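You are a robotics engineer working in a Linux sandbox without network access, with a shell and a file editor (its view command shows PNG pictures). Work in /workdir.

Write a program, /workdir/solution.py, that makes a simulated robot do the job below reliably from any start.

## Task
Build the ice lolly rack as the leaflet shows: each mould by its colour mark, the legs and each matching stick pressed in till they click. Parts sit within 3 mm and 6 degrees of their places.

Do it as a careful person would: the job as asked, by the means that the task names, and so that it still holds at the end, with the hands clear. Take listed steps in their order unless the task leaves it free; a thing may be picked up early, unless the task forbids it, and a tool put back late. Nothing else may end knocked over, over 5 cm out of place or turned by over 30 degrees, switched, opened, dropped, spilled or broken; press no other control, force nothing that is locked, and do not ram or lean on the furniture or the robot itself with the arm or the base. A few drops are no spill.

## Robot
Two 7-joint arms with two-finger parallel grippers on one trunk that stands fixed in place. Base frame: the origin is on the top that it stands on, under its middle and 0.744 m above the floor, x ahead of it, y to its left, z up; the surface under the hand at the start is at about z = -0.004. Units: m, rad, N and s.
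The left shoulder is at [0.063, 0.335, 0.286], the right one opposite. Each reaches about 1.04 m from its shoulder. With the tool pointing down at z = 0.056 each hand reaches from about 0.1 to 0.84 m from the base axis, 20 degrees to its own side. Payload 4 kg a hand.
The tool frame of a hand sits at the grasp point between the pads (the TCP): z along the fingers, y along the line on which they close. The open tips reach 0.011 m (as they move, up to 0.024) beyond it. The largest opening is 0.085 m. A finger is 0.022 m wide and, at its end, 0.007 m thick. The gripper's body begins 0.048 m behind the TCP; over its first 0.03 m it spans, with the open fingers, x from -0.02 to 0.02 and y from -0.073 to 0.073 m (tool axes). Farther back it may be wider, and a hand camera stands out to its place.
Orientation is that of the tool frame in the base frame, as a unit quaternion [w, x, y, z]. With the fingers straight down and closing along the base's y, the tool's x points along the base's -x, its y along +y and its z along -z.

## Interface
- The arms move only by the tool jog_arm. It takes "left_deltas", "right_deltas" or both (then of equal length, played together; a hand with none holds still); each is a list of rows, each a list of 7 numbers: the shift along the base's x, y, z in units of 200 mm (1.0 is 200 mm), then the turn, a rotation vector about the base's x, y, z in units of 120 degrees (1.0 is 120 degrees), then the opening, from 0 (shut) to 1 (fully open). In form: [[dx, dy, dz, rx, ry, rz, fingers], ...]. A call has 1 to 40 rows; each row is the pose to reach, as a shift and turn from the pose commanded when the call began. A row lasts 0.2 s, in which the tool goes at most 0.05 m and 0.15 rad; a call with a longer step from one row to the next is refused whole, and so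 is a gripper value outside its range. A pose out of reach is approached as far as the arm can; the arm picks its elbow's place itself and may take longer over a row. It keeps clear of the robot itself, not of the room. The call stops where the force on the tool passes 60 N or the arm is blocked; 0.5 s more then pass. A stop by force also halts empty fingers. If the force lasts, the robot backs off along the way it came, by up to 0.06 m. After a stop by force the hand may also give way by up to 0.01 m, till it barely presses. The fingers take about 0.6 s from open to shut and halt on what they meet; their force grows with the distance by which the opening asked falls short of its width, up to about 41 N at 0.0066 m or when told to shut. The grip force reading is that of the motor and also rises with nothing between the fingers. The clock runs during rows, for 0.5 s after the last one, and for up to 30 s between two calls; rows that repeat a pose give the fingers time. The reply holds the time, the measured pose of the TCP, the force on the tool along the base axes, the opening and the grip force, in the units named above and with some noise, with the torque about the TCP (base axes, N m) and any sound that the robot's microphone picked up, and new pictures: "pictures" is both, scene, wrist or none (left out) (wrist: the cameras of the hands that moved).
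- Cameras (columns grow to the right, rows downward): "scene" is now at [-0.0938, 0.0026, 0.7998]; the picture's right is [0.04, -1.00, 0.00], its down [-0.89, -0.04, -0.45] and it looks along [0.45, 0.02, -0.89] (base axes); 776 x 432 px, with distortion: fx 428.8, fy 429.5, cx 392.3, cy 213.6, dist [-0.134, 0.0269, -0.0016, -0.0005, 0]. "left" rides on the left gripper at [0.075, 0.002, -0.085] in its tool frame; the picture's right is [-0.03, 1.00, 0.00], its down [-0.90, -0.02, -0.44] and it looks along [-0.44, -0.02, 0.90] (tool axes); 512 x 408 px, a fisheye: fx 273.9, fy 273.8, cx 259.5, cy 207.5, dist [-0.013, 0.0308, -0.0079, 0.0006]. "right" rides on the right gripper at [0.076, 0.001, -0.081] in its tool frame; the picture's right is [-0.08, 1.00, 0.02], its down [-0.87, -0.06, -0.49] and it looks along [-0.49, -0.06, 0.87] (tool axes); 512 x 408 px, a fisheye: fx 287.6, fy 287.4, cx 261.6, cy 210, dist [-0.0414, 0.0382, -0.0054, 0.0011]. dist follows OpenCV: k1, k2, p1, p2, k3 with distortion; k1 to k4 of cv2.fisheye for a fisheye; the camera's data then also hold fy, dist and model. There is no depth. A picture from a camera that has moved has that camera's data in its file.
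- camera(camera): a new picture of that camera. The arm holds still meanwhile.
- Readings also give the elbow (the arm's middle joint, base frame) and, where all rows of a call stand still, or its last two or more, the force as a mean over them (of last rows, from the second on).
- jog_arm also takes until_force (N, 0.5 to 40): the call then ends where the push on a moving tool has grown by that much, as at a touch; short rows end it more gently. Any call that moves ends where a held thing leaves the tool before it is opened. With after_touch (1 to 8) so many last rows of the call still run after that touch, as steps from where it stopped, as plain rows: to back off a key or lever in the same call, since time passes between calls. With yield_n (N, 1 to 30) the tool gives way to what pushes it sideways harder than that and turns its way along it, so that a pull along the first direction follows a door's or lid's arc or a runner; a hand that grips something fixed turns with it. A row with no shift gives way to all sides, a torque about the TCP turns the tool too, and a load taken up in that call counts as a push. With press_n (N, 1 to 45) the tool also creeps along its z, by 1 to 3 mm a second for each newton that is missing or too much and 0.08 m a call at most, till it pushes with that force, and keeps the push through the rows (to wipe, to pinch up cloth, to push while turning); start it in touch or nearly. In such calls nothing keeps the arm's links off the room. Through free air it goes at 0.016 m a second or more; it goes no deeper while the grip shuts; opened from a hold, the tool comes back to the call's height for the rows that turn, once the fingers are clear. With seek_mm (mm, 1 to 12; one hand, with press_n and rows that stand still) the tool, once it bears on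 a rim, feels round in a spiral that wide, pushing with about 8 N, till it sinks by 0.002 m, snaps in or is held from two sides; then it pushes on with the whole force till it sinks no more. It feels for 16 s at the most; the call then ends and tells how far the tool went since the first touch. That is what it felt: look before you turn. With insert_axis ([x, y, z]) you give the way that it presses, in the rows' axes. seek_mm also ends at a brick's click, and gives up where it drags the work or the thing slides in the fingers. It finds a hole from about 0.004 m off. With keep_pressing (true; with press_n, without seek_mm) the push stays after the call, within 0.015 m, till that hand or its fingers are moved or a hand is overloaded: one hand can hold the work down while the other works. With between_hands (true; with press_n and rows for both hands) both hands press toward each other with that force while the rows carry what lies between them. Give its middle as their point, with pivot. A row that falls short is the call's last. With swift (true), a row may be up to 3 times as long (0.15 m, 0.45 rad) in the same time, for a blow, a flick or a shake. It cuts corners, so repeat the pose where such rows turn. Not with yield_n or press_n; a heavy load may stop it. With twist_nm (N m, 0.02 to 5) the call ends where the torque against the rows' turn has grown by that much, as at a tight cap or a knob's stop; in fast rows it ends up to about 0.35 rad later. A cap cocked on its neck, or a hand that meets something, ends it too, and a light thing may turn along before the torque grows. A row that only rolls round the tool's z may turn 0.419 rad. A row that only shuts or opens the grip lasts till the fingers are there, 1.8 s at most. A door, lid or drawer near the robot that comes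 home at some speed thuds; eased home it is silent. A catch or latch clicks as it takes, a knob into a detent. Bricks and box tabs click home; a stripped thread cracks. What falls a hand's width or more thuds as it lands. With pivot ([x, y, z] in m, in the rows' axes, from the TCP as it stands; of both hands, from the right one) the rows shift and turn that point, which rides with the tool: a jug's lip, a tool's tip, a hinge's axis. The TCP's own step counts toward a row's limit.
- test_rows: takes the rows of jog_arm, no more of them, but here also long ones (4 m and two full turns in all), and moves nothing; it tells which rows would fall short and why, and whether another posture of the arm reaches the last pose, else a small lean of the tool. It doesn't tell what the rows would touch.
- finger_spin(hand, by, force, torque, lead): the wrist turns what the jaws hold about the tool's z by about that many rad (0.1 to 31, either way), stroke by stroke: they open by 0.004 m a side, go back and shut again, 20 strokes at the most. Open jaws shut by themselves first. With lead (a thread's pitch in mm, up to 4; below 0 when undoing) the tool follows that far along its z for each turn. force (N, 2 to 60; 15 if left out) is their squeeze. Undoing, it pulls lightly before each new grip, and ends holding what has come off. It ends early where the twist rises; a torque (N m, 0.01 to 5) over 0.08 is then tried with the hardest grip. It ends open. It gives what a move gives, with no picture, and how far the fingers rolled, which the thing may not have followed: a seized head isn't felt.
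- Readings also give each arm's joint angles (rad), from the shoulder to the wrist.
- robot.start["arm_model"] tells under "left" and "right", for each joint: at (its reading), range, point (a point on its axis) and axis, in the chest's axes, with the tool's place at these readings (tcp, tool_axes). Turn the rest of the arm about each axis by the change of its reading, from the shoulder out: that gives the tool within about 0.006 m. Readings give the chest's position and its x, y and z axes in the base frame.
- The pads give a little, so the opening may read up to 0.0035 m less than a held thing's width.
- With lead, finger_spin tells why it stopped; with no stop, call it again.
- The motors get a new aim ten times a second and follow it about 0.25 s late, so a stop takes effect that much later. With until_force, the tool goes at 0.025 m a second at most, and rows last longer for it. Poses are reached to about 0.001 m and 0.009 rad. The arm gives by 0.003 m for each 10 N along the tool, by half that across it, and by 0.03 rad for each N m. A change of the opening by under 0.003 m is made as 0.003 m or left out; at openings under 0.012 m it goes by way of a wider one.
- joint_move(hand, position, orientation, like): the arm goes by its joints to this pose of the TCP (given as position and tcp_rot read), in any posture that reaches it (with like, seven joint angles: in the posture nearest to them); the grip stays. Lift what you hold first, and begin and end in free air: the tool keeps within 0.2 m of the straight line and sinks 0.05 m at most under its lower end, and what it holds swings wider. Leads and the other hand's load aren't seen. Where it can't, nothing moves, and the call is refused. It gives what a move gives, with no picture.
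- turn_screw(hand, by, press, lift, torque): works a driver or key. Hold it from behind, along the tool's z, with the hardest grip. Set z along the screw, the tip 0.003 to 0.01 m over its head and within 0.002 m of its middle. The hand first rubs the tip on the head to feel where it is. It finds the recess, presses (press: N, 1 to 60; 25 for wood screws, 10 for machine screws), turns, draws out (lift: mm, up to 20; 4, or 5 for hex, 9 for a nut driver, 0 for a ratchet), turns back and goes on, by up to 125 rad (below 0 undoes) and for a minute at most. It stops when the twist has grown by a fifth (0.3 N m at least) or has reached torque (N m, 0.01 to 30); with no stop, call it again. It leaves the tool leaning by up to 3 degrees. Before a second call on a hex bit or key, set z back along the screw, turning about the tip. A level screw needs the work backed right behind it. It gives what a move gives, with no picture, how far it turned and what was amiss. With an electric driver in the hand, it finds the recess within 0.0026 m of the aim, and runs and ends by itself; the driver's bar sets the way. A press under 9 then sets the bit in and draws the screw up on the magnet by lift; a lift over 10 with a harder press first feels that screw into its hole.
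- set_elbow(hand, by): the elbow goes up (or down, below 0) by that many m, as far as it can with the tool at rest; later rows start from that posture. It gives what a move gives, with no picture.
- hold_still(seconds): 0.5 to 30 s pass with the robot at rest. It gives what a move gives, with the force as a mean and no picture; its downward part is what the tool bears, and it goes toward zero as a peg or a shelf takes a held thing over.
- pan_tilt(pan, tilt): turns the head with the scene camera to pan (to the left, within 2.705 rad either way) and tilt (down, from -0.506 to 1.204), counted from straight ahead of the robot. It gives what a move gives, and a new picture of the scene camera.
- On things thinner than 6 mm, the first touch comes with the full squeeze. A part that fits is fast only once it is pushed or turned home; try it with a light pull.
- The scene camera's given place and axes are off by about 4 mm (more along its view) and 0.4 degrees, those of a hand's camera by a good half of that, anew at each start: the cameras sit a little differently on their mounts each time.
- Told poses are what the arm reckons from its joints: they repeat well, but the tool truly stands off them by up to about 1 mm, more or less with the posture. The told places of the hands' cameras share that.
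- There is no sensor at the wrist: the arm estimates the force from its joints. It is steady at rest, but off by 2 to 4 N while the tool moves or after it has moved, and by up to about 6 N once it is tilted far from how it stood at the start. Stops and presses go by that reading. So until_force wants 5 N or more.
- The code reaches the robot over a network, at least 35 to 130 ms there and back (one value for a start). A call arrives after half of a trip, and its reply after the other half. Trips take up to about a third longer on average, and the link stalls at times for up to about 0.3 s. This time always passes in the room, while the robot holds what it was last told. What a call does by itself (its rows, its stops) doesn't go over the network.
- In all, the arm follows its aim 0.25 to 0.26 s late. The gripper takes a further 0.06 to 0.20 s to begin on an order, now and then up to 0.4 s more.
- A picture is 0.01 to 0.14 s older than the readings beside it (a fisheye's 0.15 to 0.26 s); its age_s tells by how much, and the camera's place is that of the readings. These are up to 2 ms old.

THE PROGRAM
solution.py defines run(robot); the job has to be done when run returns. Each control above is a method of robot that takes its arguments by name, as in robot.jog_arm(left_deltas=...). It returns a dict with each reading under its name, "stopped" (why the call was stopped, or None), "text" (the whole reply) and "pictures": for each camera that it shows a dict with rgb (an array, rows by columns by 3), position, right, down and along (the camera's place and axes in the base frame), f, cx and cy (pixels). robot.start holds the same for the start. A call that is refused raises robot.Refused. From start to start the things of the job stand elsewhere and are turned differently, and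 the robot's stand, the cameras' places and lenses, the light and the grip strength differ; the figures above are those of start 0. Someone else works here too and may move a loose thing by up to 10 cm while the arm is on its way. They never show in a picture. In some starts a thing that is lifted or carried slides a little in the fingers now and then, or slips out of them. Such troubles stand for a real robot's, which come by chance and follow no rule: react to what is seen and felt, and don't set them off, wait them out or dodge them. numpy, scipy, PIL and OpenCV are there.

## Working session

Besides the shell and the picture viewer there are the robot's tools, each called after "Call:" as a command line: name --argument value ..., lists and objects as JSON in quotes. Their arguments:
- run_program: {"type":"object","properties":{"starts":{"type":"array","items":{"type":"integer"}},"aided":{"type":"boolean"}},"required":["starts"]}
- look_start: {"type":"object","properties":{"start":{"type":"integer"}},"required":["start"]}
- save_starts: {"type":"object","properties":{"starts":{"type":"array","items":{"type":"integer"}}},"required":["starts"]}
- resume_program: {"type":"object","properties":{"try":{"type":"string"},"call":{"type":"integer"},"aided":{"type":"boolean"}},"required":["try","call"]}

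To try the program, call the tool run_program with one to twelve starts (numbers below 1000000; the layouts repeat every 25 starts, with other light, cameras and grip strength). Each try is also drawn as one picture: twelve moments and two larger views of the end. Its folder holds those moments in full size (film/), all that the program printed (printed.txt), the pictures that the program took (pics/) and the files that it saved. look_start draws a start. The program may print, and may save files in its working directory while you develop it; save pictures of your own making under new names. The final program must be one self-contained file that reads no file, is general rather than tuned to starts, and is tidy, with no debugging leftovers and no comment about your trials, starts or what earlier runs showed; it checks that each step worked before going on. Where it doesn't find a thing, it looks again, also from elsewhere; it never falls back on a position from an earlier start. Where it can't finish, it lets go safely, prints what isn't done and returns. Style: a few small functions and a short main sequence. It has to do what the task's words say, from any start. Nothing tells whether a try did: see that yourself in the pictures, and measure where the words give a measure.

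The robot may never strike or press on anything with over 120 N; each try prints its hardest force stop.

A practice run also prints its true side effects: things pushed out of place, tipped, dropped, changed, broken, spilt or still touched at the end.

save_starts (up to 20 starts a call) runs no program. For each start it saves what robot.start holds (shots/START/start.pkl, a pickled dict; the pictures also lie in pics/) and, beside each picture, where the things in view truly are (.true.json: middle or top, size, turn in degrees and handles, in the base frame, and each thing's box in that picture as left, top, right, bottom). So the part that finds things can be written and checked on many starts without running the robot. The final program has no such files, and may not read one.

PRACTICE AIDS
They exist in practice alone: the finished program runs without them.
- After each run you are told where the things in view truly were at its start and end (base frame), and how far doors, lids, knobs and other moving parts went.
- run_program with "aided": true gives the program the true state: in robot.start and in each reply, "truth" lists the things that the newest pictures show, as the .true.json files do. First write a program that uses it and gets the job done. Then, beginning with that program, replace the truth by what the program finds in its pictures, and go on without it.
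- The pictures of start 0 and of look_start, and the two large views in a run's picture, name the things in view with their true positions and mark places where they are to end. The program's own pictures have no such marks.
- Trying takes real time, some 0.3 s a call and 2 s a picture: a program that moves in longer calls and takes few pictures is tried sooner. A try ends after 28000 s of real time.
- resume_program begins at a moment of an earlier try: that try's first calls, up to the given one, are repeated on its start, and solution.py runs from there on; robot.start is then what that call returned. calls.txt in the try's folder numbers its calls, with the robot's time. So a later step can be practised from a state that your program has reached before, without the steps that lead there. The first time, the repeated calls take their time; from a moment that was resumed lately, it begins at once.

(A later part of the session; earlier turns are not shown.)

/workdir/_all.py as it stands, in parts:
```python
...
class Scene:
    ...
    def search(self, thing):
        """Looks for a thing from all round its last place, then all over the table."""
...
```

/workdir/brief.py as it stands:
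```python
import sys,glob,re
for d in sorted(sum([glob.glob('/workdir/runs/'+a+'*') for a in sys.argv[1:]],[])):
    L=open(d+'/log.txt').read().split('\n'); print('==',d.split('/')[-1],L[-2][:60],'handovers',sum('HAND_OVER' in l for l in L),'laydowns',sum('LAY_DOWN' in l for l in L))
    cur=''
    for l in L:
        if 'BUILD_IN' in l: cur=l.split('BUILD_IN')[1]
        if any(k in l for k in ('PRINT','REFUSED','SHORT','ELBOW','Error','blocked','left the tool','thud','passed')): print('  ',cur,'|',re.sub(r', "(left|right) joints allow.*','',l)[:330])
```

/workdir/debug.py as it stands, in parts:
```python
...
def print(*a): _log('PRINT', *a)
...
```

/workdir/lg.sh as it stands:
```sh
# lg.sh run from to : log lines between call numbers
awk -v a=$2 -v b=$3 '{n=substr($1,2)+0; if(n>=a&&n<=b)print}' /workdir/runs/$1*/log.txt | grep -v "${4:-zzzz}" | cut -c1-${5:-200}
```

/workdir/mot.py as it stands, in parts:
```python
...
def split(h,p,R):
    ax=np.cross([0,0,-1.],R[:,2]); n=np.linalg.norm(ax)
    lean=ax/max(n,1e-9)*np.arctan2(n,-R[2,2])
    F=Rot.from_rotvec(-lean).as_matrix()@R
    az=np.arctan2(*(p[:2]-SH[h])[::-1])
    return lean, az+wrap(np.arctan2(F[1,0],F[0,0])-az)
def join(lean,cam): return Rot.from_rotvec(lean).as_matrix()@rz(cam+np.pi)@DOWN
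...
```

Call:
run_program --starts '[219,220,224,202,203,204,205,209,210,211,212,213]' --aided true

```text
start 219: the program ran to its end; ended at 1699 s after 851 calls; force stops 0; side effects: none; picture: runs/027_start219/film.png
truly, at the start (base frame, m): rack plate middle [0.201, -0.083, 0.022], turned 58.0 degrees; red mould middle [0.402, -0.086, 0.051], turned 77.0 degrees; orange mould middle [0.397, -0.214, 0.051], turned 88.0 degrees; yellow mould middle [0.481, -0.217, 0.051], turned 78.0 degrees; green mould middle [0.478, -0.281, 0.051], turned 88.0 degrees; teal mould middle [0.395, -0.278, 0.051], turned 88.0 degrees; blue mould middle [0.483, -0.153, 0.051], turned -92.0 degrees; purple mould middle [0.4, -0.15, 0.051], turned 88.0 degrees; pink mould middle [0.503, 0.026, 0.045], turned 8.0 degrees; rack leg middle [0.305, 0.504, 0.05], turned 84.0 degrees; rack leg middle [0.303, 0.41, 0.05], turned 13.0 degrees; red stick middle [0.428, 0.472, 0.061], turned 102.0 degrees; orange stick middle [0.509, 0.405, 0.061], turned -92.0 degrees; yellow stick middle [0.578, 0.556, 0.012], turned 4.0 degrees; green stick middle [0.426, 0.408, 0.061], turned -111.0 degrees; teal stick middle [0.501, 0.297, 0.061], turned 93.0 degrees
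truly, at the end (base frame, m): rack plate middle [0.363, 0.137, 0.107], turned -2.0 degrees; red mould middle [0.279, 0.103, 0.065], turned 178.0 degrees; orange mould middle [0.334, 0.101, 0.065], turned 178.0 degrees; yellow mould middle [0.39, 0.098, 0.065], turned 178.0 degrees; green mould middle [0.446, 0.097, 0.065], turned 178.0 degrees; teal mould middle [0.282, 0.18, 0.065], turned 178.0 degrees; blue mould middle [0.337, 0.178, 0.065], turned -2.0 degrees; purple mould middle [0.392, 0.174, 0.065], turned 178.0 degrees; pink mould middle [0.449, 0.173, 0.065], turned -2.0 degrees; rack leg middle [0.24, 0.141, 0.052], turned -2.0 degrees; rack leg middle [0.484, 0.133, 0.052], turned 178.0 degrees; red stick middle [0.279, 0.102, 0.108], turned -2.0 degrees; orange stick middle [0.334, 0.1, 0.108], turned 178.0 degrees; yellow stick middle [0.39, 0.098, 0.108], turned 177.0 degrees; green stick middle [0.446, 0.096, 0.109], turned 178.0 degrees; teal stick middle [0.282, 0.179, 0.108], turned -2.0 degrees

start 220: the program ran to its end; ended at 1977 s after 977 calls; force stops 0; side effects: none; picture: runs/027_start220/film.png
truly, at the start (base frame, m): rack plate middle [0.086, -0.549, 0.028], turned 90.0 degrees; red mould middle [0.404, -0.542, 0.047], turned -117.0 degrees; orange mould middle [0.264, -0.54, 0.052], turned -91.0 degrees; yellow mould middle [0.331, -0.723, 0.047], turned 56.0 degrees; green mould middle [0.324, -0.418, 0.047], turned 87.0 degrees; teal mould middle [0.262, -0.655, 0.052], turned 89.0 degrees; blue mould middle [0.337, -0.599, 0.052], turned 94.0 degrees; purple mould middle [0.263, -0.597, 0.052], turned -91.0 degrees; pink mould middle [0.34, -0.484, 0.052], turned 77.0 degrees; rack leg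 middle [0.19, 0.099, 0.051], turned 86.0 degrees; rack leg middle [0.196, -0.011, 0.051], turned -15.0 degrees; red stick middle [0.299, 0.0, 0.061], turned 97.0 degrees; orange stick middle [0.305, 0.056, 0.061], turned -88.0 degrees; yellow stick middle [0.45, 0.194, 0.017], turned -86.0 degrees; green stick middle [0.367, -0.065, 0.061], turned -96.0 degrees; teal stick middle [0.449, 0.008, 0.013], turned -2.0 degrees
truly, at the end (base frame, m): rack plate middle [0.238, -0.252, 0.102], turned -96.0 degrees; red mould middle [0.211, -0.173, 0.064], turned -96.0 degrees; orange mould middle [0.205, -0.223, 0.064], turned -96.0 degrees; yellow mould middle [0.201, -0.272, 0.064], turned 84.0 degrees; green mould middle [0.195, -0.322, 0.064], turned 84.0 degrees; teal mould middle [0.28, -0.181, 0.064], turned 84.0 degrees; blue mould middle [0.274, -0.23, 0.064], turned 85.0 degrees; purple mould middle [0.27, -0.28, 0.064], turned -96.0 degrees; pink mould middle [0.264, -0.329, 0.064], turned 83.0 degrees; rack leg middle [0.249, -0.143, 0.052], turned 84.0 degrees; rack leg middle [0.226, -0.361, 0.052], turned -96.0 degrees; red stick middle [0.211, -0.173, 0.103], turned 84.0 degrees; orange stick middle [0.206, -0.223, 0.103], turned -96.0 degrees; yellow stick middle [0.201, -0.273, 0.103], turned 84.0 degrees; green stick middle [0.195, -0.322, 0.104], turned -97.0 degrees; teal stick middle [0.281, -0.181, 0.103], turned 84.0 degrees

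start 224: the program ran to its end; ended at 1684 s after 828 calls; force stops 0; side effects: none; picture: runs/027_start224/film.png
truly, at the start (base frame, m): rack plate middle [0.184, -0.536, 0.026], turned -138.0 degrees; red mould middle [0.542, -0.504, 0.048], turned 101.0 degrees; orange mould middle [0.392, -0.546, 0.053], turned 91.0 degrees; yellow mould middle [0.541, -0.685, 0.048], turned -87.0 degrees; green mould middle [0.39, -0.419, 0.053], turned 85.0 degrees; teal mould middle [0.445, -0.685, 0.048], turned -110.0 degrees; blue mould middle [0.474, -0.545, 0.053], turned 91.0 degrees; purple mould middle [0.391, -0.483, 0.053], turned -86.0 degrees; pink mould middle [0.473, -0.418, 0.053], turned 91.0 degrees; rack leg middle [0.266, 0.146, 0.053], turned 172.0 degrees; rack leg middle [0.266, 0.032, 0.053], turned 82.0 degrees; red stick middle [0.392, 0.058, 0.064], turned 89.0 degrees; orange stick middle [0.484, -0.099, 0.015], turned -144.0 degrees; yellow stick middle [0.478, 0.183, 0.064], turned -97.0 degrees; green stick middle [0.396, 0.185, 0.064], turned -80.0 degrees; teal stick middle [0.475, 0.056, 0.064], turned 79.0 degrees
truly, at the end (base frame, m): rack plate middle [0.342, -0.224, 0.108], turned -89.0 degrees; red mould middle [0.303, -0.142, 0.067], turned 91.0 degrees; orange mould middle [0.303, -0.196, 0.067], turned 91.0 degrees; yellow mould middle [0.304, -0.252, 0.067], turned -90.0 degrees; green mould middle [0.305, -0.307, 0.067], turned 90.0 degrees; teal mould middle [0.379, -0.141, 0.067], turned -90.0 degrees; blue mould middle [0.38, -0.196, 0.067], turned 91.0 degrees; purple mould middle [0.379, -0.251, 0.067], turned -90.0 degrees; pink mould middle [0.38, -0.306, 0.067], turned 90.0 degrees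; rack leg middle [0.34, -0.103, 0.054], turned -89.0 degrees; rack leg middle [0.343, -0.345, 0.054], turned 91.0 degrees; red stick middle [0.304, -0.142, 0.11], turned 90.0 degrees; orange stick middle [0.303, -0.196, 0.109], turned 91.0 degrees; yellow stick middle [0.304, -0.252, 0.11], turned -90.0 degrees; green stick middle [0.306, -0.307, 0.11], turned -90.0 degrees; teal stick middle [0.379, -0.141, 0.109], turned 90.0 degrees

start 202: the program ran to its end; ended at 1524 s after 734 calls; force stops 0; side effects: none; picture: runs/027_start202/film.png
truly, at the start (base frame, m): rack plate middle [0.234, -0.516, 0.019], turned -114.0 degrees; red mould middle [0.405, -0.468, 0.043], turned 89.0 degrees; orange mould middle [0.474, -0.408, 0.043], turned 89.0 degrees; yellow mould middle [0.493, -0.589, 0.038], turned 22.0 degrees; green mould middle [0.409, -0.524, 0.043], turned 83.0 degrees; teal mould middle [0.398, -0.357, 0.043], turned 94.0 degrees; blue mould middle [0.567, -0.441, 0.038], turned 73.0 degrees; purple mould middle [0.47, -0.352, 0.043], turned -86.0 degrees; pink mould middle [0.402, -0.412, 0.043], turned -82.0 degrees; rack leg middle [0.298, 0.194, 0.043], turned 91.0 degrees; rack leg middle [0.308, 0.125, 0.043], turned -178.0 degrees; red stick middle [0.475, 0.075, 0.052], turned -108.0 degrees; orange stick middle [0.402, 0.13, 0.052], turned -101.0 degrees; yellow stick middle [0.433, 0.327, 0.009], turned -21.0 degrees; green stick middle [0.403, 0.074, 0.052], turned -85.0 degrees; teal stick middle [0.402, 0.185, 0.052], turned -83.0 degrees
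truly, at the end (base frame, m): rack plate middle [0.361, -0.136, 0.092], turned -89.0 degrees; red mould middle [0.327, -0.063, 0.055], turned 91.0 degrees; orange mould middle [0.328, -0.112, 0.055], turned 91.0 degrees; yellow mould middle [0.327, -0.161, 0.055], turned 90.0 degrees; green mould middle [0.328, -0.209, 0.055], turned 91.0 degrees; teal mould middle [0.394, -0.063, 0.055], turned 91.0 degrees; blue mould middle [0.393, -0.111, 0.055], turned 91.0 degrees; purple mould middle [0.394, -0.159, 0.055], turned -89.0 degrees; pink mould middle [0.396, -0.208, 0.055], turned -89.0 degrees; rack leg middle [0.358, -0.03, 0.044], turned 91.0 degrees; rack leg middle [0.362, -0.243, 0.044], turned -89.0 degrees; red stick middle [0.327, -0.063, 0.093], turned -89.0 degrees; orange stick middle [0.328, -0.112, 0.093], turned -90.0 degrees; yellow stick middle [0.327, -0.161, 0.093], turned 90.0 degrees; green stick middle [0.328, -0.209, 0.093], turned -89.0 degrees; teal stick middle [0.394, -0.063, 0.093], turned -89.0 degrees

start 203: the program ran to its end; ended at 1945 s after 937 calls; force stops 0; side effects: none; picture: runs/027_start203/film.png
truly, at the start (base frame, m): rack plate middle [0.188, -0.076, 0.024], turned -74.0 degrees; red mould middle [0.37, -0.145, 0.05], turned -86.0 degrees; orange mould middle [0.376, -0.086, 0.05], turned 94.0 degrees; yellow mould middle [0.448, -0.344, 0.045], turned 23.0 degrees; green mould middle [0.448, -0.153, 0.05], turned 96.0 degrees; teal mould middle [0.354, -0.325, 0.045], turned -95.0 degrees; blue mould middle [0.453, -0.093, 0.05], turned 85.0 degrees; purple mould middle [0.365, -0.205, 0.05], turned -83.0 degrees; pink mould middle [0.442, -0.212, 0.05], turned 75.0 degrees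; rack leg middle [0.329, 0.462, 0.05], turned 92.0 degrees; rack leg middle [0.311, 0.397, 0.05], turned -94.0 degrees; red stick middle [0.423, 0.399, 0.06], turned -82.0 degrees; orange stick middle [0.452, 0.297, 0.06], turned -66.0 degrees; yellow stick middle [0.481, 0.597, 0.014], turned 136.0 degrees; green stick middle [0.427, 0.458, 0.06], turned -100.0 degrees; teal stick middle [0.5, 0.394, 0.06], turned -76.0 degrees
truly, at the end (base frame, m): rack plate middle [0.374, 0.135, 0.102], turned -88.0 degrees; red mould middle [0.337, 0.211, 0.063], turned -88.0 degrees; orange mould middle [0.338, 0.159, 0.063], turned 92.0 degrees; yellow mould middle [0.339, 0.108, 0.063], turned 92.0 degrees; green mould middle [0.342, 0.057, 0.063], turned 92.0 degrees; teal mould middle [0.409, 0.214, 0.063], turned -88.0 degrees; blue mould middle [0.409, 0.161, 0.063], turned 92.0 degrees; purple mould middle [0.411, 0.11, 0.063], turned -90.0 degrees; pink mould middle [0.412, 0.057, 0.063], turned 91.0 degrees; rack leg middle [0.371, 0.248, 0.051], turned 92.0 degrees; rack leg middle [0.378, 0.02, 0.051], turned -88.0 degrees; red stick middle [0.337, 0.211, 0.104], turned -88.0 degrees; orange stick middle [0.339, 0.159, 0.103], turned -88.0 degrees; yellow stick middle [0.339, 0.108, 0.103], turned 91.0 degrees; green stick middle [0.342, 0.057, 0.103], turned -87.0 degrees; teal stick middle [0.409, 0.214, 0.103], turned -88.0 degrees

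start 204: the program ran to its end; ended at 1572 s after 775 calls; force stops 0; side effects: none; picture: runs/027_start204/film.png
truly, at the start (base frame, m): rack plate middle [0.292, -0.517, 0.024], turned 37.0 degrees; red mould middle [0.303, -0.251, 0.049], turned 169.0 degrees; orange mould middle [0.359, -0.333, 0.049], turned -177.0 degrees; yellow mould middle [0.483, -0.51, 0.044], turned -20.0 degrees; green mould middle [0.237, -0.326, 0.049], turned 176.0 degrees; teal mould middle [0.242, -0.247, 0.049], turned 4.0 degrees; blue mould middle [0.491, -0.397, 0.044], turned -169.0 degrees; purple mould middle [0.298, -0.329, 0.049], turned 176.0 degrees; pink mould middle [0.335, -0.445, 0.049], turned -159.0 degrees; rack leg middle [0.269, 0.293, 0.049], turned 83.0 degrees; rack leg middle [0.269, 0.22, 0.049], turned 5.0 degrees; red stick middle [0.454, 0.29, 0.059], turned -110.0 degrees; orange stick middle [0.445, 0.063, 0.012], turned 7.0 degrees; yellow stick middle [0.458, 0.35, 0.059], turned 103.0 degrees; green stick middle [0.376, 0.294, 0.059], turned -74.0 degrees; teal stick middle [0.451, 0.229, 0.059], turned 106.0 degrees
truly, at the end (base frame, m): rack plate middle [0.313, -0.052, 0.102], turned -93.0 degrees; red mould middle [0.28, 0.029, 0.063], turned 87.0 degrees; orange mould middle [0.279, -0.024, 0.063], turned -93.0 degrees; yellow mould middle [0.276, -0.076, 0.063], turned 87.0 degrees; green mould middle [0.273, -0.129, 0.063], turned 87.0 degrees; teal mould middle [0.355, 0.025, 0.063], turned -94.0 degrees; blue mould middle [0.352, -0.027, 0.063], turned -93.0 degrees; purple mould middle [0.349, -0.08, 0.063], turned 87.0 degrees; pink mould middle [0.346, -0.132, 0.063], turned 87.0 degrees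; rack leg middle [0.321, 0.065, 0.05], turned 87.0 degrees; rack leg middle [0.306, -0.166, 0.05], turned 87.0 degrees; red stick middle [0.281, 0.029, 0.104], turned -93.0 degrees; orange stick middle [0.279, -0.024, 0.103], turned 88.0 degrees; yellow stick middle [0.276, -0.076, 0.103], turned 87.0 degrees; green stick middle [0.274, -0.129, 0.104], turned -94.0 degrees; teal stick middle [0.356, 0.025, 0.104], turned 86.0 degrees

start 205: the program ran to its end; ended at 2026 s after 1016 calls; force stops 0; side effects: none; picture: runs/027_start205/film.png
truly, at the start (base frame, m): rack plate middle [0.192, -0.5, 0.023], turned -90.0 degrees; red mould middle [0.375, -0.578, 0.05], turned -108.0 degrees; orange mould middle [0.459, -0.586, 0.05], turned -95.0 degrees; yellow mould middle [0.381, -0.514, 0.05], turned -95.0 degrees; green mould middle [0.393, -0.386, 0.05], turned -86.0 degrees; teal mould middle [0.47, -0.458, 0.05], turned 85.0 degrees; blue mould middle [0.464, -0.522, 0.05], turned -106.0 degrees; purple mould middle [0.387, -0.45, 0.05], turned 85.0 degrees; pink mould middle [0.481, -0.211, 0.045], turned -42.0 degrees; rack leg middle [0.305, 0.17, 0.05], turned -159.0 degrees; rack leg middle [0.295, 0.105, 0.05], turned 87.0 degrees; red stick middle [0.419, 0.174, 0.061], turned 78.0 degrees; orange stick middle [0.467, -0.044, 0.01], turned -161.0 degrees; yellow stick middle [0.506, 0.234, 0.061], turned 87.0 degrees; green stick middle [0.415, 0.11, 0.061], turned 67.0 degrees; teal stick middle [0.499, 0.105, 0.061], turned 103.0 degrees
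truly, at the end (base frame, m): rack plate middle [0.347, -0.16, 0.106], turned -93.0 degrees; red mould middle [0.313, -0.074, 0.064], turned -93.0 degrees; orange mould middle [0.309, -0.13, 0.064], turned -93.0 degrees; yellow mould middle [0.307, -0.186, 0.064], turned -93.0 degrees; green mould middle [0.305, -0.242, 0.064], turned -93.0 degrees; teal mould middle [0.391, -0.078, 0.064], turned 88.0 degrees; blue mould middle [0.387, -0.134, 0.064], turned -92.0 degrees; purple mould middle [0.384, -0.189, 0.064], turned 88.0 degrees; pink mould middle [0.381, -0.246, 0.064], turned -93.0 degrees; rack leg middle [0.353, -0.037, 0.051], turned -93.0 degrees; rack leg middle [0.34, -0.282, 0.051], turned 87.0 degrees; red stick middle [0.314, -0.074, 0.107], turned 87.0 degrees; orange stick middle [0.31, -0.13, 0.107], turned 87.0 degrees; yellow stick middle [0.308, -0.186, 0.107], turned 87.0 degrees; green stick middle [0.305, -0.242, 0.107], turned 87.0 degrees; teal stick middle [0.392, -0.078, 0.107], turned 88.0 degrees

start 209: the program ran to its end; ended at 1871 s after 914 calls; force stops 0; side effects: none; picture: runs/027_start209/film.png
truly, at the start (base frame, m): rack plate middle [0.179, -0.053, 0.023], turned 106.0 degrees; red mould middle [0.406, -0.133, 0.054], turned 95.0 degrees; orange mould middle [0.488, -0.127, 0.054], turned 90.0 degrees; yellow mould middle [0.401, -0.071, 0.054], turned -85.0 degrees; green mould middle [0.498, -0.252, 0.054], turned -85.0 degrees; teal mould middle [0.419, -0.343, 0.049], turned -102.0 degrees; blue mould middle [0.411, -0.196, 0.054], turned -85.0 degrees; purple mould middle [0.482, -0.064, 0.054], turned -98.0 degrees; pink mould middle [0.493, -0.189, 0.054], turned 95.0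 degrees; rack leg middle [0.216, 0.434, 0.054], turned 92.0 degrees; rack leg middle [0.234, 0.387, 0.054], turned 94.0 degrees; red stick middle [0.355, 0.392, 0.065], turned 90.0 degrees; orange stick middle [0.428, 0.254, 0.018], turned -130.0 degrees; yellow stick middle [0.511, 0.673, 0.016], turned 152.0 degrees; green stick middle [0.35, 0.454, 0.065], turned 95.0 degrees; teal stick middle [0.436, 0.398, 0.065], turned -102.0 degrees
truly, at the end (base frame, m): rack plate middle [0.326, 0.115, 0.109], turned -85.0 degrees; red mould middle [0.283, 0.194, 0.068], turned 94.0 degrees; orange mould middle [0.286, 0.139, 0.068], turned 95.0 degrees; yellow mould middle [0.291, 0.086, 0.068], turned -85.0 degrees; green mould middle [0.296, 0.03, 0.068], turned -86.0 degrees; teal mould middle [0.358, 0.2, 0.068], turned -85.0 degrees; blue mould middle [0.362, 0.146, 0.068], turned -85.0 degrees; purple mould middle [0.367, 0.091, 0.068], turned -85.0 degrees; pink mould middle [0.37, 0.037, 0.068], turned 95.0 degrees; rack leg middle [0.316, 0.234, 0.055], turned 95.0 degrees; rack leg middle [0.335, -0.005, 0.055], turned 95.0 degrees; red stick middle [0.284, 0.194, 0.111], turned 95.0 degrees; orange stick middle [0.287, 0.139, 0.11], turned 95.0 degrees; yellow stick middle [0.292, 0.086, 0.11], turned 95.0 degrees; green stick middle [0.297, 0.03, 0.111], turned 94.0 degrees; teal stick middle [0.359, 0.2, 0.111], turned -85.0 degrees

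start 210: the program ran to its end; ended at 1419 s after 725 calls; force stops 0; side effects: none; picture: runs/027_start210/film.png
truly, at the start (base frame, m): rack plate middle [0.198, -0.52, 0.019], turned 3.0 degrees; red mould middle [0.489, -0.399, 0.047], turned 105.0 degrees; orange mould middle [0.496, -0.516, 0.047], turned -82.0 degrees; yellow mould middle [0.47, -0.641, 0.042], turned -79.0 degrees; green mould middle [0.413, -0.403, 0.047], turned -76.0 degrees; teal mould middle [0.422, -0.579, 0.047], turned 90.0 degrees; blue mould middle [0.492, -0.458, 0.047], turned -89.0 degrees; purple mould middle [0.416, -0.462, 0.047], turned 101.0 degrees; pink mould middle [0.419, -0.521, 0.047], turned 93.0 degrees; rack leg middle [0.275, 0.164, 0.046], turned 12.0 degrees; rack leg middle [0.301, 0.073, 0.046], turned 169.0 degrees; red stick middle [0.478, 0.027, 0.057], turned 93.0 degrees; orange stick middle [0.399, 0.082, 0.057], turned -105.0 degrees; yellow stick middle [0.469, 0.203, 0.057], turned -105.0 degrees; green stick middle [0.472, 0.145, 0.057], turned -106.0 degrees; teal stick middle [0.475, 0.086, 0.057], turned -73.0 degrees
truly, at the end (base frame, m): rack plate middle [0.362, -0.195, 0.098], turned -87.0 degrees; red mould middle [0.322, -0.12, 0.06], turned 93.0 degrees; orange mould middle [0.325, -0.171, 0.06], turned -87.0 degrees; yellow mould middle [0.328, -0.222, 0.06], turned -87.0 degrees; green mould middle [0.33, -0.273, 0.06], turned -87.0 degrees; teal mould middle [0.393, -0.117, 0.06], turned 94.0 degrees; blue mould middle [0.395, -0.168, 0.06], turned -87.0 degrees; purple mould middle [0.398, -0.219, 0.06], turned 93.0 degrees; pink mould middle [0.401, -0.27, 0.06], turned 94.0 degrees; rack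 leg middle [0.357, -0.084, 0.048], turned 93.0 degrees; rack leg middle [0.369, -0.308, 0.048], turned -87.0 degrees; red stick middle [0.322, -0.12, 0.099], turned 93.0 degrees; orange stick middle [0.325, -0.171, 0.1], turned -87.0 degrees; yellow stick middle [0.328, -0.222, 0.099], turned -87.0 degrees; green stick middle [0.33, -0.273, 0.1], turned -87.0 degrees; teal stick middle [0.394, -0.117, 0.1], turned -86.0 degrees

start 211: the program ran to its end; ended at 1415 s after 719 calls; force stops 0; side effects: none; picture: runs/027_start211/film.png
truly, at the start (base frame, m): rack plate middle [0.185, -0.173, 0.023], turned -93.0 degrees; red mould middle [0.368, -0.077, 0.047], turned -95.0 degrees; orange mould middle [0.357, -0.191, 0.047], turned 85.0 degrees; yellow mould middle [0.442, -0.084, 0.047], turned -95.0 degrees; green mould middle [0.363, -0.134, 0.047], turned 85.0 degrees; teal mould middle [0.357, -0.344, 0.042], turned -117.0 degrees; blue mould middle [0.432, -0.198, 0.047], turned -105.0 degrees; purple mould middle [0.427, -0.255, 0.047], turned -89.0 degrees; pink mould middle [0.437, -0.141, 0.047], turned -95.0 degrees; rack leg middle [0.3, 0.479, 0.046], turned 79.0 degrees; rack leg middle [0.289, 0.417, 0.046], turned -35.0 degrees; red stick middle [0.402, 0.449, 0.057], turned 79.0 degrees; orange stick middle [0.434, 0.287, 0.057], turned 92.0 degrees; yellow stick middle [0.474, 0.677, 0.012], turned 174.0 degrees; green stick middle [0.391, 0.392, 0.057], turned -110.0 degrees; teal stick middle [0.465, 0.378, 0.057], turned -111.0 degrees
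truly, at the end (base frame, m): rack plate middle [0.329, 0.122, 0.097], turned -94.0 degrees; red mould middle [0.3, 0.2, 0.06], turned -94.0 degrees; orange mould middle [0.296, 0.15, 0.06], turned 86.0 degrees; yellow mould middle [0.293, 0.1, 0.06], turned -94.0 degrees; green mould middle [0.289, 0.05, 0.06], turned 87.0 degrees; teal mould middle [0.368, 0.195, 0.06], turned -94.0 degrees; blue mould middle [0.365, 0.146, 0.06], turned -94.0 degrees; purple mould middle [0.361, 0.096, 0.06], turned -93.0 degrees; pink mould middle [0.358, 0.046, 0.06], turned -94.0 degrees; rack leg middle [0.335, 0.231, 0.048], turned 86.0 degrees; rack leg middle [0.321, 0.013, 0.048], turned -94.0 degrees; red stick middle [0.3, 0.2, 0.098], turned 87.0 degrees; orange stick middle [0.297, 0.15, 0.098], turned 87.0 degrees; yellow stick middle [0.293, 0.1, 0.098], turned -93.0 degrees; green stick middle [0.29, 0.05, 0.098], turned -93.0 degrees; teal stick middle [0.369, 0.195, 0.098], turned -93.0 degrees

start 212: the program ran to its end; ended at 1439 s after 734 calls; force stops 0; side effects: none; picture: runs/027_start212/film.png
truly, at the start (base frame, m): rack plate middle [0.146, -0.166, 0.024], turned 13.0 degrees; red mould middle [0.352, -0.225, 0.05], turned 100.0 degrees; orange mould middle [0.43, -0.211, 0.05], turned -89.0 degrees; yellow mould middle [0.363, -0.285, 0.05], turned -70.0 degrees; green mould middle [0.331, -0.106, 0.05], turned 100.0 degrees; teal mould middle [0.341, -0.166, 0.05], turned -80.0 degrees; blue mould middle [0.441, -0.271, 0.05], turned 100.0 degrees; purple mould middle [0.419, -0.152, 0.05], turned 100.0 degrees; pink mould middle [0.455, 0.012, 0.045], turned 81.0 degrees; rack leg middle [0.231, 0.499,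 0.05], turned -176.0 degrees; rack leg middle [0.231, 0.414, 0.05], turned 83.0 degrees; red stick middle [0.344, 0.41, 0.06], turned 94.0 degrees; orange stick middle [0.362, 0.301, 0.061], turned -177.0 degrees; yellow stick middle [0.43, 0.56, 0.06], turned -83.0 degrees; green stick middle [0.352, 0.47, 0.06], turned -97.0 degrees; teal stick middle [0.422, 0.401, 0.06], turned 77.0 degrees
truly, at the end (base frame, m): rack plate middle [0.312, 0.122, 0.103], turned -89.0 degrees; red mould middle [0.274, 0.2, 0.064], turned 91.0 degrees; orange mould middle [0.275, 0.148, 0.064], turned -89.0 degrees; yellow mould middle [0.276, 0.095, 0.064], turned -89.0 degrees; green mould middle [0.278, 0.042, 0.064], turned 91.0 degrees; teal mould middle [0.347, 0.202, 0.064], turned -89.0 degrees; blue mould middle [0.348, 0.15, 0.064], turned 91.0 degrees; purple mould middle [0.35, 0.097, 0.064], turned 91.0 degrees; pink mould middle [0.35, 0.044, 0.064], turned 91.0 degrees; rack leg middle [0.308, 0.236, 0.051], turned 91.0 degrees; rack leg middle [0.313, 0.005, 0.051], turned 91.0 degrees; red stick middle [0.275, 0.2, 0.104], turned 91.0 degrees; orange stick middle [0.276, 0.148, 0.105], turned -89.0 degrees; yellow stick middle [0.277, 0.095, 0.104], turned -89.0 degrees; green stick middle [0.278, 0.042, 0.104], turned -89.0 degrees; teal stick middle [0.348, 0.202, 0.105], turned 91.0 degrees

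start 213: the program ran to its end; ended at 1890 s after 927 calls; force stops 0; side effects: none; picture: runs/027_start213/film.png
truly, at the start (base frame, m): rack plate middle [0.05, -0.576, 0.03], turned 149.0 degrees; red mould middle [0.304, -0.648, 0.056], turned -107.0 degrees; orange mould middle [0.227, -0.632, 0.056], turned 78.0 degrees; yellow mould middle [0.402, -0.669, 0.05], turned -7.0 degrees; green mould middle [0.303, -0.402, 0.05], turned -93.0 degrees; teal mould middle [0.317, -0.589, 0.056], turned -102.0 degrees; blue mould middle [0.215, -0.691, 0.056], turned 78.0 degrees; purple mould middle [0.24, -0.573, 0.056], turned 78.0 degrees; pink mould middle [0.385, -0.389, 0.05], turned 117.0 degrees; rack leg middle [0.187, 0.155, 0.055], turned 17.0 degrees; rack leg middle [0.188, 0.084, 0.055], turned 96.0 degrees; red stick middle [0.304, 0.071, 0.066], turned 89.0 degrees; orange stick middle [0.4, -0.035, 0.067], turned 154.0 degrees; yellow stick middle [0.423, 0.214, 0.027], turned -158.0 degrees; green stick middle [0.306, 0.132, 0.066], turned -111.0 degrees; teal stick middle [0.457, 0.106, 0.015], turned 3.0 degrees
truly, at the end (base frame, m): rack plate middle [0.252, -0.238, 0.108], turned -95.0 degrees; red mould middle [0.222, -0.157, 0.069], turned -94.0 degrees; orange mould middle [0.218, -0.209, 0.069], turned 85.0 degrees; yellow mould middle [0.214, -0.26, 0.069], turned 84.0 degrees; green mould middle [0.21, -0.314, 0.069], turned -95.0 degrees; teal mould middle [0.295, -0.162, 0.069], turned -95.0 degrees; blue mould middle [0.29, -0.215, 0.069], turned 85.0 degrees; purple mould middle [0.286, -0.267, 0.069], turned 85.0 degrees; rack leg middle [0.26, -0.122, 0.056], turned 85.0 degrees; rack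 leg middle [0.242, -0.352, 0.056], turned -95.0 degrees; red stick middle [0.223, -0.157, 0.11], turned 86.0 degrees; orange stick middle [0.219, -0.209, 0.109], turned -94.0 degrees; yellow stick middle [0.214, -0.261, 0.11], turned 85.0 degrees; green stick middle [0.21, -0.314, 0.11], turned -96.0 degrees; teal stick middle [0.295, -0.162, 0.111], turned 86.0 degrees; blue stick middle [0.29, -0.215, 0.109], turned -95.0 degrees
```

```bash
cd /workdir; mkdir -p bak && cp p?_*.py bak/; python brief.py 027 | grep -v "REFUSED\|SHORT" | cut -c1-170
```

```text
== 027_start202 [732 1524] END handovers 3 laydowns 0
== 027_start203 [934 1945] END handovers 3 laydowns 2
    purple mould | [286 579]    right {'until_force': 8} pos [0.4106, 0.1104, 0.1391] F [0.5, 2.5, 0.2] open 0.0 heard None the held thing left the tool
    purple mould | [286 579] PRINT the purple mould slipped out of the fingers; trying again
    purple stick | [634 1299] PRINT the purple stick did not go home; trying again
    green stick | [906 1893] PRINT the green stick did not go home; trying again
== 027_start204 [774 1572] END handovers 1 laydowns 2
== 027_start205 [1012 2026] END handovers 4 laydowns 3
    leg | [97 202]    left {} pos [0.2868, 0.1061, 0.1519] F [-0.6, 0.8, 0.0] open 0.0 heard None the held thing left the tool
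    leg | [97 202] PRINT the leg slipped out of the fingers; trying again
    leg | [210 441]    left {} pos [0.5077, -0.0633, 0.3008] F [0.4, 1.6, 0.1] open 0.0 heard thud the held thing left the tool
    leg | [210 441] PRINT the orange stick slipped out of the fingers; trying again
    blue mould | [302 615]    right {} pos [0.4643, -0.5217, 0.1714] F [-0.2, 0.8, 0.1] open 0.0 heard None the held thing left the tool
    blue mould | [302 615] PRINT the blue mould slipped out of the fingers; trying again
    pink stick | [746 1491] PRINT something is in the way to the pink stick; trying again
== 027_start209 [910 1871] END handovers 4 laydowns 3
== 027_start210 [724 1419] END handovers 1 laydowns 1
== 027_start211 [717 1415] END handovers 2 laydowns 0
== 027_start212 [733 1439] END handovers 1 laydowns 1
== 027_start213 [924 1890] END handovers 4 laydowns 3
    green stick | [901 1839] PRINT the green stick did not go home; trying again
== 027_start219 [848 1699] END handovers 3 laydowns 2
    yellow stick | [721 1432] PRINT something is in the way to the yellow stick; trying again
== 027_start220 [973 1977] END handovers 6 laydowns 3
    teal stick | [515 1023] PRINT something is in the way to the teal stick; trying again
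    green stick | [951 1932] PRINT the green stick did not go home; trying again
== 027_start224 [825 1684] END handovers 3 laydowns 2
```

```bash
cd /workdir && sh lg.sh 027_start203 896 934 "view\|grip" 175; echo; sh lg.sh 027_start213 890 924 "view\|grip" 175
```

```text
[897 1862]    left {'until_force': 8} pos [0.3426, 0.0561, 0.1925] F [1.5, -1.2, 2.0] open 0.0103 heard None None
[898 1867]    left {'until_force': 6} pos [0.3426, 0.0559, 0.1687] F [-0.4, -1.6, 1.8] open 0.0103 heard None None
[899 1869]    left {'until_force': 6} pos [0.3429, 0.0558, 0.1672] F [1.6, -0.8, 1.1] open 0.0103 heard None TOUCH
[899 1869]   feel left 20.9
[900 1880]    left {'press_n': 10, 'seek_mm': 5} pos [0.3456, 0.0631, 0.1531] F [-0.8, -0.7, 1.8] open 0.0103 heard None it sank and bears again, or is held from two sides
[901 1882]    left {'press_n': 18} pos [0.346, 0.0626, 0.1529] F [-4.1, 2.5, 18.3] open 0.0103 heard None None
[902 1885]    left {'press_n': 30} pos [0.3458, 0.0619, 0.1528] F [-6.5, 3.4, 30.8] open 0.0103 heard None None
[903 1888]    left {'press_n': 45} pos [0.346, 0.0614, 0.1527] F [-9.0, 5.9, 43.8] open 0.0103 heard None None
[904 1890]    left {'press_n': 1} pos [0.3457, 0.0627, 0.153] F [-0.1, -1.3, 0.7] open 0.0103 heard None None
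[906 1893] PRINT the green stick did not go home; trying again
[907 1894] BUILD_IN green stick
[916 1909]   fit inspect green stick sup 0.48 seen 68 moved [4.3 6.9 0.4] [ 0.2  0.2 -2.6] err [-0.1  0.2 -4. ] dyaw -3.3 truetilt 0 age 0
[919 1915]    left {'until_force': 8} pos [0.3461, 0.0627, 0.1687] F [0.4, -2.6, 1.6] open 0.0205 heard None None
[920 1919]    left {'until_force': 6} pos [0.3462, 0.0628, 0.1515] F [2.3, -0.8, 0.7] open 0.0205 heard None None
[920 1919]   feel left 0.5
[921 1921]   grasped green stick 0.0103 expected 0.0104
[923 1924] LINE_UP left
[925 1926]   fit line_up green stick sup 0.75 seen 34 moved [-0.7  0.1  3.7] [ 0.  -0.2 -0. ] err [-0.2  0.9 -0.3] dyaw -1.9 truetilt 1 age 0
[925 1926]   fit line_up green mould sup 0.83 seen 48 moved [-0.1  0.9  0. ] [0.  0.  0.6] err [0.6 1.3 2.2] dyaw -1.1 truetilt 0 age 0
[927 1930]    left {'until_force': 8} pos [0.3425, 0.0566, 0.1896] F [0.6, -2.2, 0.5] open 0.0103 heard None None
[928 1933]    left {'until_force': 6} pos [0.3427, 0.0563, 0.1822] F [0.0, -0.7, 0.7] open 0.0103 heard None TOUCH
[928 1933]   feel left 38.7
[929 1936]    left {'press_n': 18} pos [0.3427, 0.0564, 0.1556] F [-1.1, -0.7, 9.2] open 0.0103 heard None None
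[930 1938]    left {'press_n': 30} pos [0.3424, 0.0558, 0.1455] F [-3.9, 2.3, 30.1] open 0.0103 heard snap None
[931 1941]    left {'press_n': 1} pos [0.3423, 0.0565, 0.1463] F [0.1, -1.6, 0.0] open 0.0103 heard None None
[934 1945] END

[890 1818]    joint_move right [0.866, -0.339, 0.466, 2.138, 0.045, 1.464, -0.538] -> [0.257, -0.281, 0.058, 2.129, -0.049, 1.464, -0.288] [ 0.2 -0.4 -0.1] None
[892 1820]   fit line_up green stick sup 0.79 seen 52 moved [-0.1  0.2 -1.1] [-0.  -0.3 -0. ] err [-0.1  0.1 -2.3] dyaw -0.5 truetilt 1 age 0
[892 1820]   fit line_up green mould sup 0.84 seen 52 moved [-0.5 -0.9  0. ] [-0.   0.   0.2] err [0.6 1.8 1.1] dyaw -0.2 truetilt 0 age 0
[894 1824]    right {'until_force': 8} pos [0.2154, -0.3123, 0.2003] F [-2.4, -0.1, 1.9] open 0.0104 heard None None
[895 1826]    right {'until_force': 6} pos [0.2165, -0.3128, 0.193] F [-1.8, -0.4, 1.1] open 0.0104 heard None TOUCH
[895 1826]   feel left 38.4
[896 1829]    right {'press_n': 18} pos [0.2167, -0.3127, 0.1853] F [-1.8, -0.2, 16.8] open 0.0104 heard None None
[897 1832]    right {'press_n': 30} pos [0.2171, -0.3127, 0.1626] F [-1.7, 1.6, 10.9] open 0.0104 heard None None
[898 1834]    right {'press_n': 45} pos [0.2138, -0.3121, 0.1582] F [-10.1, 3.8, 46.9] open 0.0104 heard None None
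[899 1837]    right {'press_n': 1} pos [0.2154, -0.3126, 0.1601] F [-0.4, 2.4, 2.5] open 0.0104 heard None None
[901 1839] PRINT the green stick did not go home; trying again
[902 1840] BUILD_IN green stick
[911 1854]   fit inspect green stick sup 0.46 seen 80 moved [-0.6  1.6  0.3] [-0.7 -0.3 -2.6] err [-3.7  1.9 -2.8] dyaw -1.9 truetilt 8 age 0
[915 1861]    right {'until_force': 8} pos [0.2146, -0.3104, 0.1758] F [-3.9, -1.4, 0.4] open 0.0208 heard None None
[916 1866]    right {'until_force': 6} pos [0.2144, -0.3107, 0.1576] F [-1.4, -0.2, 0.1] open 0.0208 heard None None
[916 1866]   feel left 0.4
[917 1867]   grasped green stick 0.0104 expected 0.0105
[918 1879]    right {'press_n': 10, 'seek_mm': 5} pos [0.2141, -0.3174, 0.1572] F [-4.2, 1.3, 1.8] open 0.0104 heard None it sank and bears again, or is held from two sides
[919 1882]    right {'press_n': 18} pos [0.2141, -0.3158, 0.1557] F [-5.4, 3.6, 19.9] open 0.0104 heard None None
[920 1884]    right {'press_n': 30} pos [0.2143, -0.3157, 0.1543] F [-6.0, 3.8, 29.2] open 0.0104 heard snap None
[921 1887]    right {'press_n': 1} pos [0.2139, -0.3162, 0.1551] F [-1.8, 2.9, 1.2] open 0.0104 heard None None
[924 1890] END
```

View /workdir/runs/027_start213/film.png

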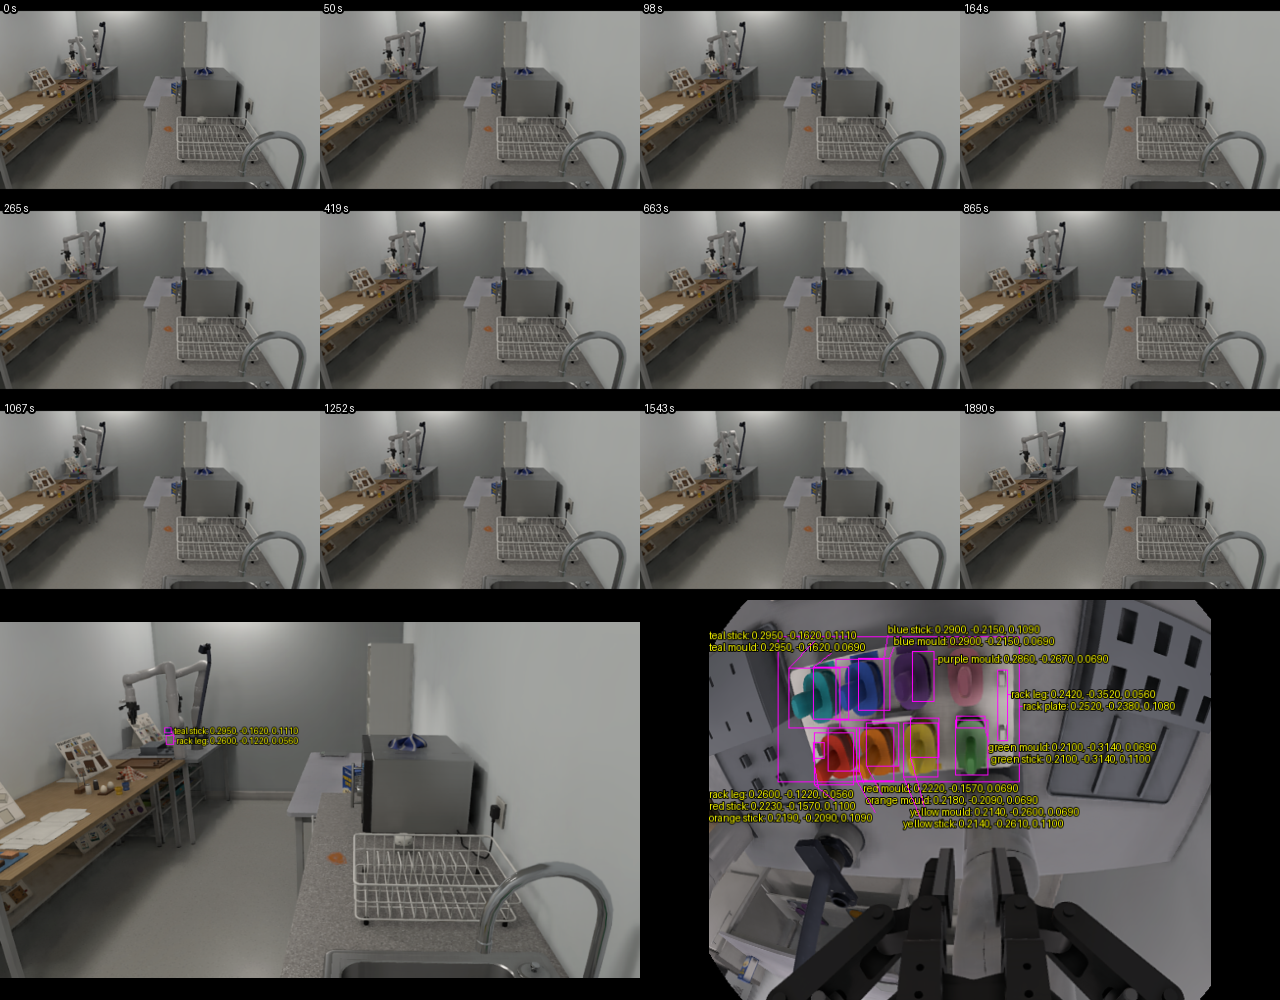

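```bash
cd /workdir && cat > st.py <<'E'
import sys,glob,re
for d in sorted(glob.glob('/workdir/runs/'+sys.argv[1]+'*')):
    L=open(d+'/log.txt').read().split('\n'); out=[]; on=False
    for l in L:
        if 'BUILD_IN' in l: cur=l.split('BUILD_IN ')[1]; on=False; ho=False
        if 'HAND_OVER' in l: ho=True
        if 'LINE_UP' in l and sys.argv[2] in cur: on=True; out.append(' | '+cur[:2]+l.split()[-1][0].upper()+'h'*ho)
        if on:
            m=re.search(r'feel left (\S+)',l)
            if m: out.append(' %d'%float(m.group(1)))
            if ' rub ' in l: out.append('r')
            m=re.search(r"'press_n': (\d+)",l)
            if m and m.group(1)!='1': out.append({'10':'S','18':'.','30':':','45':'#'}[m.group(1)])
            if 'snap' in l: out.append('!')
            if 'PRINT' in l: out.append('FAIL'); on=False
    print(d[-3:]+''.join(out))
E
python st.py 027 stick; echo; python st.py 027 leg; python st.py 027 plate | tr '\n' ' '; echo; python st.py 027 mould
```

```text
202 | teL 38.:#! | blRh 39.:! | puRh 33.:! | piL 37.:! | reL 37.:! | orL 36.:! | yeRh 36.:#! | grL 31.:!
203 | teL 39.:! | blRh 40.:! | puL 21S.:#FAIL | puL 8S! | piRh 38.:! | reL 37.:! | orL 40.:#! | yeRh 42.:! | grL 20S.:#FAIL | grL 38.:!
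204 | teL! 5 | blL! 5 | puL 39.:! | piL 40.:! | reL 5S.:! | orRh 40.:! | yeL 40.:#! | grL! 3
205 | teL 43.:! | blRh 49.:! | puRh! 3 | piRh 45.:! | reL 43.:! | orRh 48.:#! | yeL 44.:#! | grL 43.:!
209 | teL! 6 | blRh 8S! | puL 3S! | piRh 45.:! | reL! 3 | orRh 44.:! | yeRh 39.:! | grL! 6
210 | teL 40.:! | blL 41.:#! | puL 42.:! | piRh 41.:! | reL 41.:! | orL 40.:! | yeL 39.:! | grL 38.:!
211 | teL 39.:! | blRh 41.:! | puL 39.:! | piL 41.:#! | reL 39.:#! | orL 39.:#! | yeRh 40.:! | grL 38.:!
212 | teL! 1 | blL 38.:! | puL 29.:! | piRh 40.:! | reL 30.:#! | orL! 3 | yeL 42.:! | grL 39.:!
213 | teRh 9S! | blRh 42.:! | puL 41.:! | piRh 38.:! | reL 39.:! | orL 40.:#! | yeRh 11S.! | grR 38.:#FAIL
219 | teL 45.:#! | blL 38.:! | puRh 48.:! | piRh 38.:! | reL 39.:! | orL 42.:! | yeRh 45.:#! | grL 10S!
220 | teRh 40.:#! | blRh 40.:#! | puRh 41.:#! | piRh 17S! | reL 39.:#! | orL 23.:! | yeRh 38.:#! | grR 37.:#FAIL
224 | teL 43.:#! | blL 36.:! | puRh 45.:#! | piRh 44.:! | reL 41.:! | orRh 45.:#! | yeL 34.:! | grR 14S!

202 | leL 9rrr 0.! | leL 8rrrr 0.!
203 | leL 12rrrrr 0.! | leL 17rrrrr 0.!
204 | leL 10rrrr 0.! | leL 9rrrrr 0.! 0 4 0 0
205 | leL 10rrrr 0.! | leL 10rrrr 0.! 0FAIL
209 | leL 10rrrr 0.! | leL 10rrrr 0.! 0 0 0 0
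210 | leL 9rrrr 1.! | leL 10rrrr 1.! 0 0
211 | leL 10rrrr 0.! | leL 12rrrr 0.!
212 | leL 9rrrr 0.! | leL 9rrrr 1.!
213 | leR 7rrr 0.! 0 1 | leL 11rrrr 0.!
219 | leL 10rrrrr 0.! | leL 10rrrrr 1.!
220 | leR 9rrrrr 0.! 0 0 | leL 10rrrrr 0.!
224 | leR 9rrrr 0.! | leL 8rrrrr 0.! 0 0
202 | plR 5 203 | plR 8 204 | plR 6 205 | plR 6 209 | plL 6 210 | plR 15S 211 | plR 6 212 | plR 6 213 | plR 16S 219 | plR 6 220 | plR 6 224 | plR 5 
202 | teR 2 | blR 5 | puR 5 | piR 3 | reR 2 | orR 2 | yeR 2 | grR 5
203 | teR 0 | blR 2 | puRFAIL | puL 1 | piR 3 | reR 2 | orR 2 | yeR 0 | grR 3
204 | teR 2 | blR 3 | puR 3 | piL 3 | reR 1 | orR 2 | yeR 3 | grR 3
205 | teR 2 | blR 3 | puR 3 | piR 2 | reR 3 | orR 3 | yeR 3 | grR 2
209 | teR 3 | blR 3 | puR 3 | piR 4 | reR 2 | orR 2 | yeR 3 | grR 3
210 | teR 3 | blR 3 | puR 3 | piR 3 | reR 3 | orR 3 | yeR 4 | grR 4
211 | teR 3 | blR 3 | puR 3 | piR 4 | reR 2 | orR 2 | yeR 3 | grR 4
212 | teR 1 | blR 2 | puR 2 | piR 3 | reR 1 | orR 1 | yeR 2 | grR 3
213 | teR 2 | blR 3 | puR 3 | piR 3 | reR 2 | orR 2 | yeR 2 | grR 3
219 | teR 3 | blR 2 | puR 2 | piR 2 | reR 3 | orR 2 | yeR 2 | grR 1
220 | teR 1 | blR 2 | puR 5 | piR 3 | reR 2 | orR 0 | yeR 4 | grR 6
224 | teR 3 | blR 4 | puR 3 | piR 3 | reR 3 | orR 3 | yeR 3 | grR 3
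```

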